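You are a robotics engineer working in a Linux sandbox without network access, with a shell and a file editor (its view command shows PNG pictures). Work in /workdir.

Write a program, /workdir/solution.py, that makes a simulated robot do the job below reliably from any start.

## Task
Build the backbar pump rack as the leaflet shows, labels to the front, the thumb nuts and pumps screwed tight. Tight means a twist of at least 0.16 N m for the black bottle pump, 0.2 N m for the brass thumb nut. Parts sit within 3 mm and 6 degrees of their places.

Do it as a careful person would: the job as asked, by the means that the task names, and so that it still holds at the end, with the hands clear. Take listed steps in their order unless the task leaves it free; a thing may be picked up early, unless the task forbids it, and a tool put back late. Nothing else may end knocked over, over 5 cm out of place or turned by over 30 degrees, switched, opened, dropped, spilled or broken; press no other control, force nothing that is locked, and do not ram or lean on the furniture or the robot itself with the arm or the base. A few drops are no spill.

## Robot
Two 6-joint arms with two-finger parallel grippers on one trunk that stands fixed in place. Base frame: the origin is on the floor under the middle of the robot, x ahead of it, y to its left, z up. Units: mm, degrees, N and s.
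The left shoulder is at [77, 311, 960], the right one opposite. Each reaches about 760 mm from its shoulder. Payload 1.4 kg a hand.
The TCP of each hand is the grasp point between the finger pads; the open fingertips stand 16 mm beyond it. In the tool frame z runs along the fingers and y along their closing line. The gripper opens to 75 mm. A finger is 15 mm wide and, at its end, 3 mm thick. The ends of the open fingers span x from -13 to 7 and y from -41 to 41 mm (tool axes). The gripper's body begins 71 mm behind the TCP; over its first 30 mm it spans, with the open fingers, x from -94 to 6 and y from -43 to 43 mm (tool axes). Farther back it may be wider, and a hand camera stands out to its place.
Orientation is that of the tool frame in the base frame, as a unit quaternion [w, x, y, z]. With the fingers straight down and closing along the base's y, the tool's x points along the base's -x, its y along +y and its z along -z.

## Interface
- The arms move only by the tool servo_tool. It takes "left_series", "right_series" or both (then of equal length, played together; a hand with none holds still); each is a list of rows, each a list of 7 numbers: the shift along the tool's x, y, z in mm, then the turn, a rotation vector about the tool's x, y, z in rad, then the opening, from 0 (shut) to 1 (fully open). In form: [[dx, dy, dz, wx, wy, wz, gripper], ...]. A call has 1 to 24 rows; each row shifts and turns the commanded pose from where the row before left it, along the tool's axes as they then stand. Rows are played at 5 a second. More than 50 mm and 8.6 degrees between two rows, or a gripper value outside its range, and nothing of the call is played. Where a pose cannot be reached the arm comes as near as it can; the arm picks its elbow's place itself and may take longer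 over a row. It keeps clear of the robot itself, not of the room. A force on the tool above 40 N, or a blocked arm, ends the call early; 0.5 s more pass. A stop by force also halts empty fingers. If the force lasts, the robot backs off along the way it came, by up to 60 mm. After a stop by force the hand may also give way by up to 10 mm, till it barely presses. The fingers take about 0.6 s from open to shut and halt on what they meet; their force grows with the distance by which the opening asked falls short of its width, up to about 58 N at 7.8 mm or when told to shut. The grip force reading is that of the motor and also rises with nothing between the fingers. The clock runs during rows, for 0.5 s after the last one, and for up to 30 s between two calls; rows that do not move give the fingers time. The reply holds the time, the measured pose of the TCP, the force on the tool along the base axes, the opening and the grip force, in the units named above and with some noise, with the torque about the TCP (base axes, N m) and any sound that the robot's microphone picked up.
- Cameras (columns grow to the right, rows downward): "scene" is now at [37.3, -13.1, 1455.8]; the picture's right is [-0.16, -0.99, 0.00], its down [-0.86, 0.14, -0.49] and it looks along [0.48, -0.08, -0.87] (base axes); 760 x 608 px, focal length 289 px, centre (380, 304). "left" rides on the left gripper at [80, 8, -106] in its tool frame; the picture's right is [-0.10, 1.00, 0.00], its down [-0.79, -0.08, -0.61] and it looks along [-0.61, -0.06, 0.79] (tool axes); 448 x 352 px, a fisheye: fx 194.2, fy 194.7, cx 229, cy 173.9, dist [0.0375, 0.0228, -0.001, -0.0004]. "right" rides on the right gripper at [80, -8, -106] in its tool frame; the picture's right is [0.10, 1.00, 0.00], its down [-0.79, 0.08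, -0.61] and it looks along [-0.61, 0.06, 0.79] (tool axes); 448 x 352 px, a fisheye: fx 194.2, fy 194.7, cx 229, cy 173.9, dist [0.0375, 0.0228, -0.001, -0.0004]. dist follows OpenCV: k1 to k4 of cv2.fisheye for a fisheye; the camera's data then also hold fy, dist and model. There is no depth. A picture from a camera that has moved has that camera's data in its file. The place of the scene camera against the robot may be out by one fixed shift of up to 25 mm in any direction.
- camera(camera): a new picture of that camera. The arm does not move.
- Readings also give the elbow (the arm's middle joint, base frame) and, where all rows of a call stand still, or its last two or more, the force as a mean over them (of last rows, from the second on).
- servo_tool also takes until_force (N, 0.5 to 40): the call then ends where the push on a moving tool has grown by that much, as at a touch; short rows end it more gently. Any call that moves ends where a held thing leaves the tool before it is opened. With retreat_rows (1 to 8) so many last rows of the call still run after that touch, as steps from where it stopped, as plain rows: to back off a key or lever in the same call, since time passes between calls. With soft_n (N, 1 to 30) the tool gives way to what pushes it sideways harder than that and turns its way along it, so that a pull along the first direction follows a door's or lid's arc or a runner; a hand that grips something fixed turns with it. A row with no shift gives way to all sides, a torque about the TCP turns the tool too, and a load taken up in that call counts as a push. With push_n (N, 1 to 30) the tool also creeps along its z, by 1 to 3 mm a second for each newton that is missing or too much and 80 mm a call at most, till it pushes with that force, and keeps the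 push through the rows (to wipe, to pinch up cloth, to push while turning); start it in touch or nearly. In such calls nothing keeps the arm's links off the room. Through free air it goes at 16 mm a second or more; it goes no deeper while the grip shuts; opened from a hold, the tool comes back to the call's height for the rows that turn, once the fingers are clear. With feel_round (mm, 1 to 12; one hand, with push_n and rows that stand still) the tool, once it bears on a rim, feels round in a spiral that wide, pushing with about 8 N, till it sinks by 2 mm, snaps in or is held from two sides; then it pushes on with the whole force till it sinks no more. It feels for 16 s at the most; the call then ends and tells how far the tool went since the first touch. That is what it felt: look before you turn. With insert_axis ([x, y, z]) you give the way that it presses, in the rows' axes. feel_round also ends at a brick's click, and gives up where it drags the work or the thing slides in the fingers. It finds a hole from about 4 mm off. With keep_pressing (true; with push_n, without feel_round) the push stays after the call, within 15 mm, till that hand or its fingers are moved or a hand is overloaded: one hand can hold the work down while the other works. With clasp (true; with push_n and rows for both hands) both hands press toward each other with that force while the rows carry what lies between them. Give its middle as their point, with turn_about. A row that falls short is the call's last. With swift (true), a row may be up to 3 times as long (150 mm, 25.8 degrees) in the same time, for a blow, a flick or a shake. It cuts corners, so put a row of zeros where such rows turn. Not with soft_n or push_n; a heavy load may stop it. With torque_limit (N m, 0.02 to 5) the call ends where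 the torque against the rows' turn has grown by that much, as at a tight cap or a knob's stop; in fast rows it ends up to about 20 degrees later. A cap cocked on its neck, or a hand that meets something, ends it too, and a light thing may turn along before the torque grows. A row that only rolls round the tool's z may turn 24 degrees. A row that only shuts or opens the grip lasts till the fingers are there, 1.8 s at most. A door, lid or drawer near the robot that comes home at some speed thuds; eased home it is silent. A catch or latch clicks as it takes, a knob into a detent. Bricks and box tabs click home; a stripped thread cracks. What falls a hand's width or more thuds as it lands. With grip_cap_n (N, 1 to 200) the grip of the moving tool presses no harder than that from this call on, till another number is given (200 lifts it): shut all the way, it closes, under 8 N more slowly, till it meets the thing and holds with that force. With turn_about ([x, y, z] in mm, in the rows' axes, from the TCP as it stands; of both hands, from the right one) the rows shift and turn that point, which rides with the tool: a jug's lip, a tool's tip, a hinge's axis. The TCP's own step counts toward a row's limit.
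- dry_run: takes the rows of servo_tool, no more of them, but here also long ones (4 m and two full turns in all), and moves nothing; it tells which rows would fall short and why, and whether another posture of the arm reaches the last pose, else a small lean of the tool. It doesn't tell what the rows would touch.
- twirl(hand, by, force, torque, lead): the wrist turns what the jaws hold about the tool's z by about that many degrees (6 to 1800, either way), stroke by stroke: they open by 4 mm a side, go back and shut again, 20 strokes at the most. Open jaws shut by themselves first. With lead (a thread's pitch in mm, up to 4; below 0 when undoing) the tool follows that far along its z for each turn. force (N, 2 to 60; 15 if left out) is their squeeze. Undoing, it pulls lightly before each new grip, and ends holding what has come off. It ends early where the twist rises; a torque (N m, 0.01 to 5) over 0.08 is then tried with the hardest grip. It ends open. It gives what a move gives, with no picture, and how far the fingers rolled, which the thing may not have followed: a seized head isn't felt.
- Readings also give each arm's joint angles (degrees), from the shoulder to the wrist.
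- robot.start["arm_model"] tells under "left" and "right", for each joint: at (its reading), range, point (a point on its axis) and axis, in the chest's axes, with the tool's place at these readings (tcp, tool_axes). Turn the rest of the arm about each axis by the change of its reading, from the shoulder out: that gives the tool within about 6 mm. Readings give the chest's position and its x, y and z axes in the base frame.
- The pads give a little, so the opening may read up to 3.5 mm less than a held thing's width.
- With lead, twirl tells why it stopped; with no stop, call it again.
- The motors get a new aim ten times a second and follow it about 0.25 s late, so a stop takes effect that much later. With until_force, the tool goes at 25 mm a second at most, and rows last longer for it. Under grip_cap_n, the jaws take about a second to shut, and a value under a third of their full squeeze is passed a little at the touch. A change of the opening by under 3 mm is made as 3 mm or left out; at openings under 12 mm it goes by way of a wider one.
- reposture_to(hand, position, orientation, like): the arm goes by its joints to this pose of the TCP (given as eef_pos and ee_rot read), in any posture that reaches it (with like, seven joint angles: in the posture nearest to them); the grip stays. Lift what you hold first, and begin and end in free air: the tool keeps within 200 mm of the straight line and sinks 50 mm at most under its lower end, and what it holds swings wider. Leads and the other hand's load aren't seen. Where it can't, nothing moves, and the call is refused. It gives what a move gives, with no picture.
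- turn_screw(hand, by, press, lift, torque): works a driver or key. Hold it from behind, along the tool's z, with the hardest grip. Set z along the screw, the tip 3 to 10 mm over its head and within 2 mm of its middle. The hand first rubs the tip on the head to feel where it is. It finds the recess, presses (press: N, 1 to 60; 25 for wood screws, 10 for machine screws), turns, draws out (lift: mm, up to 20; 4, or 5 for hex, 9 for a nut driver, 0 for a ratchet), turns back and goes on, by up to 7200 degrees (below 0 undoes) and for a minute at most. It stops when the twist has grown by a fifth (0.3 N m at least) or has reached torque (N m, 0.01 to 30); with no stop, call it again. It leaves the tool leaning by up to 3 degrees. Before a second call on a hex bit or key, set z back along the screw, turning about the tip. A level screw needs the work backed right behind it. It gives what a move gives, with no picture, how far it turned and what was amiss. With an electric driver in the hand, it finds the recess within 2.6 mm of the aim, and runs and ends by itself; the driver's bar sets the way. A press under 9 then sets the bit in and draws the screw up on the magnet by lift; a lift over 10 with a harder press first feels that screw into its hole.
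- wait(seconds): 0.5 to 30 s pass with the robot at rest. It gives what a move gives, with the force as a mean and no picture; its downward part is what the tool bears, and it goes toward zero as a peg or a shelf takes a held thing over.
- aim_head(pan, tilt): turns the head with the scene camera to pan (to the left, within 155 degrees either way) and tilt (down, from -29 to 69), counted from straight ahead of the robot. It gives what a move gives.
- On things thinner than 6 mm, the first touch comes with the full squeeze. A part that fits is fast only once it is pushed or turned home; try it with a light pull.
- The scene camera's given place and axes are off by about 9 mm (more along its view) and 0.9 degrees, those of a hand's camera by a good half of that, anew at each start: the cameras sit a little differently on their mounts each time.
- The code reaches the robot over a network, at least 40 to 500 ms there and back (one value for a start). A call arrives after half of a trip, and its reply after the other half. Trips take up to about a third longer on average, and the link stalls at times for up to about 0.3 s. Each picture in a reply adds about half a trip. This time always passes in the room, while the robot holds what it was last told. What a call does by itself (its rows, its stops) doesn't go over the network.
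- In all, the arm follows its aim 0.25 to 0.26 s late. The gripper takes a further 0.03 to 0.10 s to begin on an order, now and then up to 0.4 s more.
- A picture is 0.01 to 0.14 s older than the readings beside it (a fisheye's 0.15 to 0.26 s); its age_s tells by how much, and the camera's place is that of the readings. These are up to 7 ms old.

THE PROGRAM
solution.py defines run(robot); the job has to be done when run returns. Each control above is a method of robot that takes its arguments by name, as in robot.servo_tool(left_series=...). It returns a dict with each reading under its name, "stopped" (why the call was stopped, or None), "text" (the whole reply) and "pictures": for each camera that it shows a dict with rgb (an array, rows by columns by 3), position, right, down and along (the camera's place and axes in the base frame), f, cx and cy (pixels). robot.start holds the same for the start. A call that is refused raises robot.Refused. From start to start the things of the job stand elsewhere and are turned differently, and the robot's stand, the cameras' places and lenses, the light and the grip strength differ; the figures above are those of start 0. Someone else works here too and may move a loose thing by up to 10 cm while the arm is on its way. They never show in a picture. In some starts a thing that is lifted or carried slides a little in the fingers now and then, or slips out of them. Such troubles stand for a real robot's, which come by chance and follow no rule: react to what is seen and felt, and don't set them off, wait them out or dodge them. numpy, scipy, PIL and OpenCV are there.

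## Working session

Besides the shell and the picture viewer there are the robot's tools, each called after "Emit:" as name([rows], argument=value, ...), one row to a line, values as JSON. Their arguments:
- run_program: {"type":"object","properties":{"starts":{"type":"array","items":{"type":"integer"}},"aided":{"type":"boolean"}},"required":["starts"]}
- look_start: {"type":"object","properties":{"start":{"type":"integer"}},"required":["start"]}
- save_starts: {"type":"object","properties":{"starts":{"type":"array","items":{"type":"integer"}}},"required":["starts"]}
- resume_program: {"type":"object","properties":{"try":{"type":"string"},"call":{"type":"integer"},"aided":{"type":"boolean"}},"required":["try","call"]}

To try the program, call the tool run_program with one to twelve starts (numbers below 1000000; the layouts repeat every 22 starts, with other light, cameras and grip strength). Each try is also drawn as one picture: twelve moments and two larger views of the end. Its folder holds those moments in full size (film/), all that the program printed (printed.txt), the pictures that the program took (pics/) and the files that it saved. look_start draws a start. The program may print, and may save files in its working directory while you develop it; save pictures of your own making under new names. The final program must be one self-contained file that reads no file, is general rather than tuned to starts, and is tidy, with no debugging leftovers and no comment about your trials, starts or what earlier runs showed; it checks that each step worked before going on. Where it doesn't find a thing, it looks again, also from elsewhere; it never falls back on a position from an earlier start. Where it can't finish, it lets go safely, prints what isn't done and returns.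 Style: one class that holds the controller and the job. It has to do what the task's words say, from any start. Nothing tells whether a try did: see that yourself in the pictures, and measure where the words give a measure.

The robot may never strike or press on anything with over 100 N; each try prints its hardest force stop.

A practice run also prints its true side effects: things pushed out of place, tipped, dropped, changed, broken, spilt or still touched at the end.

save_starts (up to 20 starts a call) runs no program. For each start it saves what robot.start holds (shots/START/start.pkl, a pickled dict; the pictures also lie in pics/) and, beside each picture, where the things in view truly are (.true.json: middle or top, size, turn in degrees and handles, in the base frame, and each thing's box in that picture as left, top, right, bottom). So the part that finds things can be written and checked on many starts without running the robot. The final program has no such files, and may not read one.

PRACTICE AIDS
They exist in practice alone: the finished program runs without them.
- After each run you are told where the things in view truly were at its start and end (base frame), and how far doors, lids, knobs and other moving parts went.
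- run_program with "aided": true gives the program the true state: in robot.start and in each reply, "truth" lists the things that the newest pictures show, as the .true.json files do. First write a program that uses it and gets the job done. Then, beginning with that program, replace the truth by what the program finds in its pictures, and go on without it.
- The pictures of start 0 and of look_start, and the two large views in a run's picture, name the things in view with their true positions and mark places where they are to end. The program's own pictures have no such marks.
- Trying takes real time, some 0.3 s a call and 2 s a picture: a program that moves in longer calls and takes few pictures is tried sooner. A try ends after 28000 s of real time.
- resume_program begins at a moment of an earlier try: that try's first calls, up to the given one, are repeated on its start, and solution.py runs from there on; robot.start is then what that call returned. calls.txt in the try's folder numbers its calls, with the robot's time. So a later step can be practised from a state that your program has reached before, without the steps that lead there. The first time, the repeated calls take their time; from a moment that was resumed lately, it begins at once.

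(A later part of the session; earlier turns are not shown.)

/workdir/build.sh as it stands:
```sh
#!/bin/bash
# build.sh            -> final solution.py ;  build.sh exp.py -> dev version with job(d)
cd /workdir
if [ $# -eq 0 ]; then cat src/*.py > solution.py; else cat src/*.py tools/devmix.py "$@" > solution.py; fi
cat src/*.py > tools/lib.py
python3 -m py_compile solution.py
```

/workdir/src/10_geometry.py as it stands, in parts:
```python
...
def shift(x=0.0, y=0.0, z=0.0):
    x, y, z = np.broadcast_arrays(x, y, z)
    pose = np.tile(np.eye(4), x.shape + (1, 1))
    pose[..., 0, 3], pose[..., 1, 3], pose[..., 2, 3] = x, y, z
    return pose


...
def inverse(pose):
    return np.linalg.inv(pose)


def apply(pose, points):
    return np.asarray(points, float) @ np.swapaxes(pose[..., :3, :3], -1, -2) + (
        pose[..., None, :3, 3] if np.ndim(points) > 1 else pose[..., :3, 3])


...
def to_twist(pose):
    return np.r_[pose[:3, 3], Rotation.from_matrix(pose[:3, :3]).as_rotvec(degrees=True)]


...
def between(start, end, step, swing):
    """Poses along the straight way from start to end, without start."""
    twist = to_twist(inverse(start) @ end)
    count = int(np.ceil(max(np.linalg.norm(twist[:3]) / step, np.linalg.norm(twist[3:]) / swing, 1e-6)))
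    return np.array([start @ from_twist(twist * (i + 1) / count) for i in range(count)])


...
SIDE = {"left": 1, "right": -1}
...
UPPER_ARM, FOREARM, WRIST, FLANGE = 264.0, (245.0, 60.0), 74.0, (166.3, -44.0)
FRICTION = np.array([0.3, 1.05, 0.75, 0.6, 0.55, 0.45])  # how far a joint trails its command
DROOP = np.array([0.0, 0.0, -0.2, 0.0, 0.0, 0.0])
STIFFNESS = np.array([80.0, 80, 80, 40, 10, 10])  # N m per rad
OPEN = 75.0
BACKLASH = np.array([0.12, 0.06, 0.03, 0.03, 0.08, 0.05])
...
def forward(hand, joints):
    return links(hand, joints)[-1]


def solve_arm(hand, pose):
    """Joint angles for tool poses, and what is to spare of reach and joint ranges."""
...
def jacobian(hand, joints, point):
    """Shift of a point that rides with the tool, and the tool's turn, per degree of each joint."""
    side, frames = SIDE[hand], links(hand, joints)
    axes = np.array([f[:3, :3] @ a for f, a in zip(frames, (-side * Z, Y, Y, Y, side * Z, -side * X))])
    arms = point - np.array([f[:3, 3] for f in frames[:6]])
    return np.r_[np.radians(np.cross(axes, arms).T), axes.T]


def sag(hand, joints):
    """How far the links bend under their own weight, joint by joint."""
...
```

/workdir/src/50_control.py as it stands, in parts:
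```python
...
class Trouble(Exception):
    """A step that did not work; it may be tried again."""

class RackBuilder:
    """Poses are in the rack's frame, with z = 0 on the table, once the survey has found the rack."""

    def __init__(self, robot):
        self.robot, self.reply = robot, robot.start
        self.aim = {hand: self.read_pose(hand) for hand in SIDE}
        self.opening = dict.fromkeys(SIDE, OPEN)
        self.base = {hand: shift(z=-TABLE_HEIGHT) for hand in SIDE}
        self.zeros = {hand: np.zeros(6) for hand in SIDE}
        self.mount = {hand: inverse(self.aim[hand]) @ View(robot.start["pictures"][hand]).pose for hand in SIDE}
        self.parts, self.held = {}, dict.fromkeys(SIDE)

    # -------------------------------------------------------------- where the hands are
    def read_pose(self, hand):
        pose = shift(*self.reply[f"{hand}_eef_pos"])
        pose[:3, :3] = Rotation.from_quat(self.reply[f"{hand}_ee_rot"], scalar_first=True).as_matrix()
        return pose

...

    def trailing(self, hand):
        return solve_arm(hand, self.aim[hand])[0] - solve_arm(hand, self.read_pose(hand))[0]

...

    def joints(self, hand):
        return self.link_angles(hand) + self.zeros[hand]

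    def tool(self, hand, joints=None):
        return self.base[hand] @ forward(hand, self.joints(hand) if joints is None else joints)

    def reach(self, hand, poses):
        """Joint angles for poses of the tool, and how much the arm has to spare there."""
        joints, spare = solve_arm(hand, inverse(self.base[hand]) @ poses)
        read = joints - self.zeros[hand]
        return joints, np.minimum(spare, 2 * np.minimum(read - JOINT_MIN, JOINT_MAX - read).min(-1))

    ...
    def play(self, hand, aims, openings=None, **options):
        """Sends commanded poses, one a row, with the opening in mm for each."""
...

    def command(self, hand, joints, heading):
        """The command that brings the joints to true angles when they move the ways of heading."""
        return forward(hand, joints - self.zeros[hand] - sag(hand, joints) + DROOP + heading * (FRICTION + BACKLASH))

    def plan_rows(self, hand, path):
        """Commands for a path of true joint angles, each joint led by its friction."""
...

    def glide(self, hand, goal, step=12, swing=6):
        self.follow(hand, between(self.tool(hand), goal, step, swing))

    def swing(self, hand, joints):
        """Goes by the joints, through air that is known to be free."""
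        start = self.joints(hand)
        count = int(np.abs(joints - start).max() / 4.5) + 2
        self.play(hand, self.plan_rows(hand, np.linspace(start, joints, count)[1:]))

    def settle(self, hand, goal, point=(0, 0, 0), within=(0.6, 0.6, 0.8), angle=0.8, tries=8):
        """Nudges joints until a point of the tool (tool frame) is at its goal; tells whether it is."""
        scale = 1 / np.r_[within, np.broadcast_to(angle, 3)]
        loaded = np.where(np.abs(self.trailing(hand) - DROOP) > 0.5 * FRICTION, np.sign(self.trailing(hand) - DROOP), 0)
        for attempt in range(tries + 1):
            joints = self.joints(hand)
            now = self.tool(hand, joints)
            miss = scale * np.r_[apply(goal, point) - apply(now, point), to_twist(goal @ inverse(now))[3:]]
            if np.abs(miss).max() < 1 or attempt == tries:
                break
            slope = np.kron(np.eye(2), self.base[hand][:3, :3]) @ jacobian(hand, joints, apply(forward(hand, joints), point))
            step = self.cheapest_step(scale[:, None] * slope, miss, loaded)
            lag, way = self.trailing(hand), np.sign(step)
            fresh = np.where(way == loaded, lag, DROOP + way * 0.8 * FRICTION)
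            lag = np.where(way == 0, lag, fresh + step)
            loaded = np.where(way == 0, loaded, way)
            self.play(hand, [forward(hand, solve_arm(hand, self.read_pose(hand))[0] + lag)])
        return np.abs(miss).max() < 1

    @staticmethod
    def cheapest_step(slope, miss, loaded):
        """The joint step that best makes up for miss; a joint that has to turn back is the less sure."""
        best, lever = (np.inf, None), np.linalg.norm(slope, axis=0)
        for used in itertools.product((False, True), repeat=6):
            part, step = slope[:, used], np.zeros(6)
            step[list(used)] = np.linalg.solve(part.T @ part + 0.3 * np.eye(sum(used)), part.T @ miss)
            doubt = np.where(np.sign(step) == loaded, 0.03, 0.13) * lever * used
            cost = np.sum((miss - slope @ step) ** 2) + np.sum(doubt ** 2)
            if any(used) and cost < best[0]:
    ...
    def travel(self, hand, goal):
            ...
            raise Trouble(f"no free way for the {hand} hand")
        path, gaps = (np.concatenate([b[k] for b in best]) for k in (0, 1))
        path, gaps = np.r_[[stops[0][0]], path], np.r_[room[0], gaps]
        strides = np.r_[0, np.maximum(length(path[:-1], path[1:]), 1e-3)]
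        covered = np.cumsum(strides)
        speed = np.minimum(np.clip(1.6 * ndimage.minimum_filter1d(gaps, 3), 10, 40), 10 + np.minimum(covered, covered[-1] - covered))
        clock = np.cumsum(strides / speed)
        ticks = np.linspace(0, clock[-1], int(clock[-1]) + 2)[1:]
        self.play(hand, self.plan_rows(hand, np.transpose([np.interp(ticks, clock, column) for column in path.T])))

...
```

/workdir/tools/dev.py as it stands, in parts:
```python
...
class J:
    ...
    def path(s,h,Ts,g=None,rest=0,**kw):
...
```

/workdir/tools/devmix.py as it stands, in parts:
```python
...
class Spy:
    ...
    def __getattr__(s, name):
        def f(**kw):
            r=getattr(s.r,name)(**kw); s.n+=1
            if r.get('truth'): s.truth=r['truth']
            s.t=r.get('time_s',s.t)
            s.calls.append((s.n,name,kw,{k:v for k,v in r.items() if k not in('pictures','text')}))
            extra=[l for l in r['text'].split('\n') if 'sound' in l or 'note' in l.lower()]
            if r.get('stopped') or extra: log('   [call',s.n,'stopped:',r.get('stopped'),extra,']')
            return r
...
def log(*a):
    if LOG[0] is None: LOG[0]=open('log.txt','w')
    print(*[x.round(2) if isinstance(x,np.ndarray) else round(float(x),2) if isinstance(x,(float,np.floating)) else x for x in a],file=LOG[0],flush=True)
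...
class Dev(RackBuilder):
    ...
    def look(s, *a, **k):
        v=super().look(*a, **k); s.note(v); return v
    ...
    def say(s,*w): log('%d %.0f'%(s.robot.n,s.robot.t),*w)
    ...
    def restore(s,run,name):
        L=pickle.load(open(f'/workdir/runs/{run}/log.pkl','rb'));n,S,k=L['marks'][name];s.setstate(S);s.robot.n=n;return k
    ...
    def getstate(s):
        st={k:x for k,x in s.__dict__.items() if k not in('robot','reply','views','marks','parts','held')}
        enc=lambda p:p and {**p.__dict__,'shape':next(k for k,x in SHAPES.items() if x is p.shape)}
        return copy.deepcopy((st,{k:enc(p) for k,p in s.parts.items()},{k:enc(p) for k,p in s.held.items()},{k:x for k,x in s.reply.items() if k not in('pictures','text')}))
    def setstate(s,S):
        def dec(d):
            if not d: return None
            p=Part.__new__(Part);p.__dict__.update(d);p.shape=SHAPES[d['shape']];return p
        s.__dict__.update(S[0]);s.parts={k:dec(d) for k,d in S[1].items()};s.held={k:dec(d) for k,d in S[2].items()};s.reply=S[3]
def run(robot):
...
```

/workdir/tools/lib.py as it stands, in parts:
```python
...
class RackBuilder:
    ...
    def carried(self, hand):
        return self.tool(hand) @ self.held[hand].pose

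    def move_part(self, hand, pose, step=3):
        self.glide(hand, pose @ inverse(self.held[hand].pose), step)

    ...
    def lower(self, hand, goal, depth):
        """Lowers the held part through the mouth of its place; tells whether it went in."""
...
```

```bash
cd /workdir; python3 - <<'E'
p='/workdir/src/50_control.py';s=open(p).read()
s=s.replace('''class RackBuilder:
''','''class Friction:
    """Learns by how much an arm's joints trail their commands, and which way each last moved."""

    def __init__(self):
        self.band = np.c_[np.zeros(6), FRICTION]  # for each joint: middle and half width
        self.doubt = np.tile(np.diag([0.2, 0.12]) ** 2, (6, 1, 1))
        self.heading = np.zeros(6)

    def lead(self, heading):
        return self.band[:, 0] + heading * self.band[:, 1]

    def forget(self, angle):
        self.doubt[:, 0, 0] += np.square(angle)

    def learn(self, trailing, moving, noise):
        for j in np.flatnonzero(moving):
            slope = np.array([1, np.sign(self.heading[j])])
            gain = self.doubt[j] @ slope / (slope @ self.doubt[j] @ slope + noise ** 2)
            self.band[j] += gain * np.clip(trailing[j] - slope @ self.band[j], -1, 1)
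            self.doubt[j] -= np.outer(gain, slope @ self.doubt[j])


class RackBuilder:
''')
s=s.replace('''        self.parts, self.held = {}, dict.fromkeys(SIDE)
''','''        self.friction = {hand: Friction() for hand in SIDE}
        self.parts, self.held = {}, dict.fromkeys(SIDE)
''')
a=s.index('    def trailing(self');b=s.index('    def joints(self')
s=s[:a]+'''    def read_joints(self, hand):
        return solve_arm(hand, self.read_pose(hand))[0]

    def trailing(self, hand):
        return solve_arm(hand, self.aim[hand])[0] - self.read_joints(hand)

    def link_angles(self, hand):
        """Joint readings with bending and backlash added, but without the errors of the joints' zeros."""
        joints = self.read_joints(hand)
        return joints + sag(hand, joints) - BACKLASH * self.friction[hand].heading

'''+s[b:]
a=s.index('    def command(self');b=s.index('    def glide(self')
s=s[:a]+'''    def drive(self, hand, path, free=True, **options):
        """Takes the joints along a path of true angles, each led by its friction; free says that nothing is touched."""
        friction, first, read = self.friction[hand], self.joints(hand), self.read_joints(hand)
        side = np.clip((self.trailing(hand) - friction.band[:, 0]) / friction.band[:, 1], -1, 1)
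        heading, aims = friction.heading, []
        for joints, step in zip(path, np.diff(np.r_[[first], path], axis=0)):
            side, heading = (np.clip(state + step / 0.12, -1, 1) for state in (side, heading))
            aims.append(forward(hand, joints - self.zeros[hand] - sag(hand, joints) + BACKLASH * heading + friction.lead(side)))
        self.play(hand, aims, **options)
        moved, span = self.read_joints(hand) - read, np.ptp(np.r_[[first], path], axis=0)
        friction.heading = np.where(span > 1, heading, np.clip(friction.heading + moved / 0.15, -1, 1))
        friction.forget(0.05 + 0.004 * span.max())
        if free:
            moving = (np.abs(friction.heading) == 1) & (side * friction.heading > 0.9) & ((span > 1) | (np.abs(moved) > 0.15))
            friction.learn(self.trailing(hand), moving, 0.2)

    def follow(self, hand, poses, **options):
        joints, spare = self.reach(hand, np.asarray(poses))
        if spare.min() < -1:
            raise Trouble(f"the {hand} arm can't reach that far")
        self.drive(hand, joints, **options)

    def resync(self, hand):
        """Makes the arm's command known again."""
        pose = forward(hand, self.read_joints(hand) + self.friction[hand].band[:, 0])
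        quaternion = Rotation.from_matrix(pose[:3, :3]).as_quat(scalar_first=True)
        self.reply = self.robot.reposture_to(hand=hand, position=pose[:3, 3].tolist(), orientation=quaternion.tolist())
        self.aim[hand] = pose

'''+s[b:]
s=s.replace('''    def glide(self, hand, goal, step=12, swing=6):
        self.follow(hand, between(self.tool(hand), goal, step, swing))''','''    def glide(self, hand, goal, step=12, **options):
        self.follow(hand, between(self.tool(hand), goal, step, 6), **options)''')
s=s.replace("self.play(hand, self.plan_rows(hand, np.linspace(start, joints, count)[1:]))","self.drive(hand, np.linspace(start, joints, count)[1:])")
s=s.replace("self.play(hand, self.plan_rows(hand, np.transpose([np.interp(ticks, clock, column) for column in path.T])))","self.drive(hand, np.transpose([np.interp(ticks, clock, column) for column in path.T]))")
a=s.index('    def settle(self');b=s.index('    @staticmethod\n    def cheapest')
s=s[:a]+'''    def settle(self, hand, goal, point=(0, 0, 0), within=(0.6, 0.6, 0.8), angle=0.8, tries=8, relax=0.6):
        """Nudges joints until a point of the tool (tool frame) is at its goal; tells whether it is."""
        scale, friction = 1 / np.r_[within, np.broadcast_to(angle, 3)], self.friction[hand]
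        for attempt in range(tries + 1):
            joints, read, lag = self.joints(hand), self.read_joints(hand), self.trailing(hand)
            now = self.tool(hand, joints)
            miss = scale * np.r_[apply(goal, point) - apply(now, point), to_twist(goal @ inverse(now))[3:]]
            if np.abs(miss).max() < 1 or attempt == tries:
                break
            slope = np.kron(np.eye(2), self.base[hand][:3, :3]) @ jacobian(hand, joints, apply(forward(hand, joints), point))
            step = self.cheapest_step(scale[:, None] * slope, miss, np.where(np.abs(friction.heading) > 0.6, np.sign(friction.heading), 0))
            way, middle = np.sign(step), friction.band[:, 0]
            edge = way * np.maximum(way * lag, way * friction.lead(way))
            lead = np.where(way == 0, middle + 0.5 * (lag - middle), edge + step + BACKLASH * np.abs(way) * (way - friction.heading))
            self.play(hand, [forward(hand, read + middle + relax * (lag - middle))] * (relax < 1) + [forward(hand, read + lead)])
            moved = self.read_joints(hand) - read
            friction.heading = np.clip(friction.heading + moved / 0.15, -1, 1)
            friction.forget(0.05)
            friction.learn(self.trailing(hand), (way * moved > 0.08) & (way * friction.heading > 0), 0.15)
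            self.say("  nudge", step, moved, lag)
        return np.abs(miss).max() < 1

'''+s[b:]
open(p,'w').write(s)
p='/workdir/src/10_geometry.py';s=open(p).read()
s=s.replace("FRICTION = np.array([0.3, 1.05, 0.75, 0.6, 0.55, 0.45])","FRICTION = np.array([0.28, 0.85, 0.65, 0.6, 0.5, 0.43])").replace("DROOP = np.array([0.0, 0.0, -0.2, 0.0, 0.0, 0.0])\nSTIFFNESS = np.array([80.0, 80, 80, 40, 10, 10])  # N m per rad\n","")
open(p,'w').write(s)
p='/workdir/tools/devmix.py';s=open(p).read()
s=s.replace("        enc=lambda","        st['friction']={h:f.__dict__ for h,f in s.friction.items()}\n        enc=lambda")
s=s.replace("s.__dict__.update(S[0]);","fr=s.friction;s.__dict__.update(S[0]);[fr[h].__dict__.update(f) for h,f in S[0].get('friction',{}).items()];s.friction=fr;")
s=s.replace("s.calls.append((s.n,name,kw,{k:v for k,v in r.items() if k not in('pictures','text')}))\n            extra=[l for l in r['text'].split('\\n') if 'sound' in l or 'note' in l.lower()]","s.calls.append((s.n,name,kw,{k:v for k,v in r.items() if k not in('pictures','text','truth')}))\n            extra=[l[:200] for l in r['text'].split('\\n') if name!='camera' and l.strip() and not l.startswith(('time_s','left_','right_','chest','head pan'))]")
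open(p,'w').write(s)
E
cat > tools/ex9.py <<'E'
def job(d):
    run,mark=('013_start18','orange bottle hover 1') if d.robot.start['right_opening']<40 else ('013_start0','green bottle hover 0')
    k=d.restore(run,mark);hand,goal=k['hand'],k['goal'];held=d.held[hand]
    d.friction[hand].forget(.5)
    d.move_part(hand,shift(z=42)@goal);log('tr',d.trailing(hand),d.read_joints(hand))
    d.resync(hand);log('resync',d.trailing(hand),d.read_joints(hand))
    rng=np.random.default_rng(0);rec=[]
    for i in range(24):
        g=shift(*rng.uniform(-3,3,2),38)@goal
        d.move_part(hand,shift(*rng.uniform(-4,4,2),12)@g,6)
        d.move_part(hand,g,4);m0=to_twist(inverse(g)@d.carried(hand));n=d.robot.n
        v=d.look(hand);v.rec=(d.read_joints(hand),d.trailing(hand),d.friction[hand].heading.copy())
        ok=d.settle(hand,g@inverse(held.pose),held.pose[:3,3],(.5,.5,1.5),tries=5,relax=(1,.3)[i%2]);m1=to_twist(inverse(g)@d.carried(hand));n=d.robot.n-n-1
        v=d.look(hand);v.rec=(d.read_joints(hand),d.trailing(hand),d.friction[hand].heading.copy())
        d.move_part(hand,shift(z=-7)@g,2.5);m2=to_twist(inverse(shift(z=-7)@g)@d.carried(hand))
        log('R',i%2,m0[:3],n,ok,m1[:3],m2[:3],d.friction[hand].band.T.ravel())
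E
./build.sh tools/ex9.py
```

```text
(no output)
```

Emit:
resume_program(try="013_start18", call=108, aided=true)

```text
start 18: the program crashed; ended at 173 s after 0 calls; force stops 0; side effects: conditioner flask is still touched; picture: runs/014_start18/film.png
truly, at the start (base frame, mm): purple backbar bottle middle [676.0, -77.0, 801.0], turned -148.0 degrees; purple name tag middle [408.0, -282.0, 763.0], turned -149.0 degrees; orange backbar bottle middle [664.0, -308.0, 801.0], turned -120.0 degrees; orange name tag middle [346.0, -318.0, 763.0], turned -149.0 degrees; green backbar bottle middle [524.0, -146.0, 801.0], turned -10.0 degrees; green name tag middle [470.0, -245.0, 763.0], turned -149.0 degrees; white keeper plate middle [346.0, -510.0, 756.0], turned -44.0 degrees; black drip pan middle [272.0, -609.0, 748.0], turned -19.0 degrees; steel drip grate middle [189.0, -693.0, 752.0], turned 140.0 degrees; black bottle pump middle [620.0, -128.0, 816.0], turned -135.0 degrees; black bottle pump middle [673.0, -181.0, 816.0], turned -135.0 degrees; black bottle pump middle [726.0, -234.0, 816.0], turned -135.0 degrees; brass thumb nut middle [197.0, -498.0, 746.0], turned -149.0 degrees; brass thumb nut middle [143.0, -480.0, 746.0], turned -151.0 degrees; wooden tag holder middle [408.0, -282.0, 748.0], turned -149.0 degrees; wooden plate rest middle [346.0, -510.0, 747.0], turned -134.0 degrees
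truly, at the end (base frame, mm): purple backbar bottle middle [568.0, -374.0, 809.0], turned -134.0 degrees; purple name tag middle [408.0, -282.0, 763.0], turned -149.0 degrees; orange backbar bottle middle [518.0, -426.0, 832.0], turned -133.0 degrees; orange name tag middle [346.0, -318.0, 763.0], turned -149.0 degrees; green backbar bottle middle [524.0, -146.0, 801.0], turned -10.0 degrees; green name tag middle [470.0, -245.0, 763.0], turned -149.0 degrees; white keeper plate middle [346.0, -510.0, 756.0], turned -44.0 degrees; black drip pan middle [272.0, -609.0, 748.0], turned -19.0 degrees; steel drip grate middle [189.0, -693.0, 752.0], turned 140.0 degrees; black bottle pump middle [620.0, -128.0, 816.0], turned -135.0 degrees; black bottle pump middle [673.0, -181.0, 816.0], turned -135.0 degrees; black bottle pump middle [726.0, -234.0, 816.0], turned -135.0 degrees; steel pump rack middle [487.0, -395.0, 801.0], turned -135.0 degrees; leaflet middle [618.0, -597.0, 873.0], turned -134.0 degrees; wooden tag holder middle [408.0, -282.0, 748.0], turned -149.0 degrees; wooden plate rest middle [346.0, -510.0, 747.0], turned -134.0 degrees
Traceback (most recent call last):
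  File "solution.py", line 1474, in run
    d=Dev(robot)
  File "solution.py", line 1449, in __init__
    s.views=[]; s.marks={}; super().__init__(Spy(robot))
                            ~~~~~~~~~~~~~~~~^^^^^^^^^^^^
  File "solution.py", line 873, in __init__
    self.mount = {hand: inverse(self.aim[hand]) @ View(robot.start["pictures"][hand]).pose for hand in SIDE}
                                                       ~~~~~~~~~~~~~~~~~~~~~~~^^^^^^
KeyError: 'left'
```

```bash
cd /workdir; ls runs | tail -2; grep -v nudge runs/014*/log.txt | cut -c1-200
```

```text
013_start18
014_start18grep: runs/014*/log.txt: No such file or directory
```

```bash
cd /workdir && ls && wc -l src/*.py tools/*.py
```

```text
__pycache__
build.sh
mk.sh
pics
runs
shots
solution.py
src
start0
tools
v
   167 src/10_geometry.py
   157 src/20_camera.py
   240 src/30_shapes.py
   221 src/40_fitting.py
    41 src/45_grips.py
   313 src/50_control.py
   105 src/60_survey.py
   176 src/70_handling.py
    87 tools/ba.py
    19 tools/c1.py
    14 tools/c2.py
    29 tools/c3.py
    26 tools/cam.py
     6 tools/crop.py
    34 tools/dev.py
    56 tools/devmix.py
    67 tools/dims.py
    39 tools/ex1.py
    23 tools/ex2.py
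    23 tools/ex3.py
    31 tools/ex4.py
    20 tools/ex5.py
    13 tools/ex6.py
    13 tools/ex7.py
    12 tools/ex8.py
    16 tools/ex9.py
    12 tools/exc.py
    46 tools/f_all.py
    27 tools/f_dims.py
    46 tools/f_fing.py
    96 tools/f_parts.py
    10 tools/fr1.py
    11 tools/fr2.py
    24 tools/k2.py
    42 tools/kfit.py
    50 tools/kin.py
    19 tools/kin0.py
    15 tools/lay.py
  1420 tools/lib.py
     9 tools/load.py
    93 tools/old_shapes.py
    39 tools/p1.py
    16 tools/p2.py
     8 tools/p3.py
    19 tools/plot.py
     8 tools/recal.py
     4 tools/s1.py
    24 tools/s2.py
    43 tools/s3.py
    29 tools/s4.py
    16 tools/s5.py
    19 tools/s6.py
    22 tools/s7.py
    15 tools/sheet.py
    44 tools/show.py
     9 tools/t.py
     9 tools/t2.py
  4192 total
```

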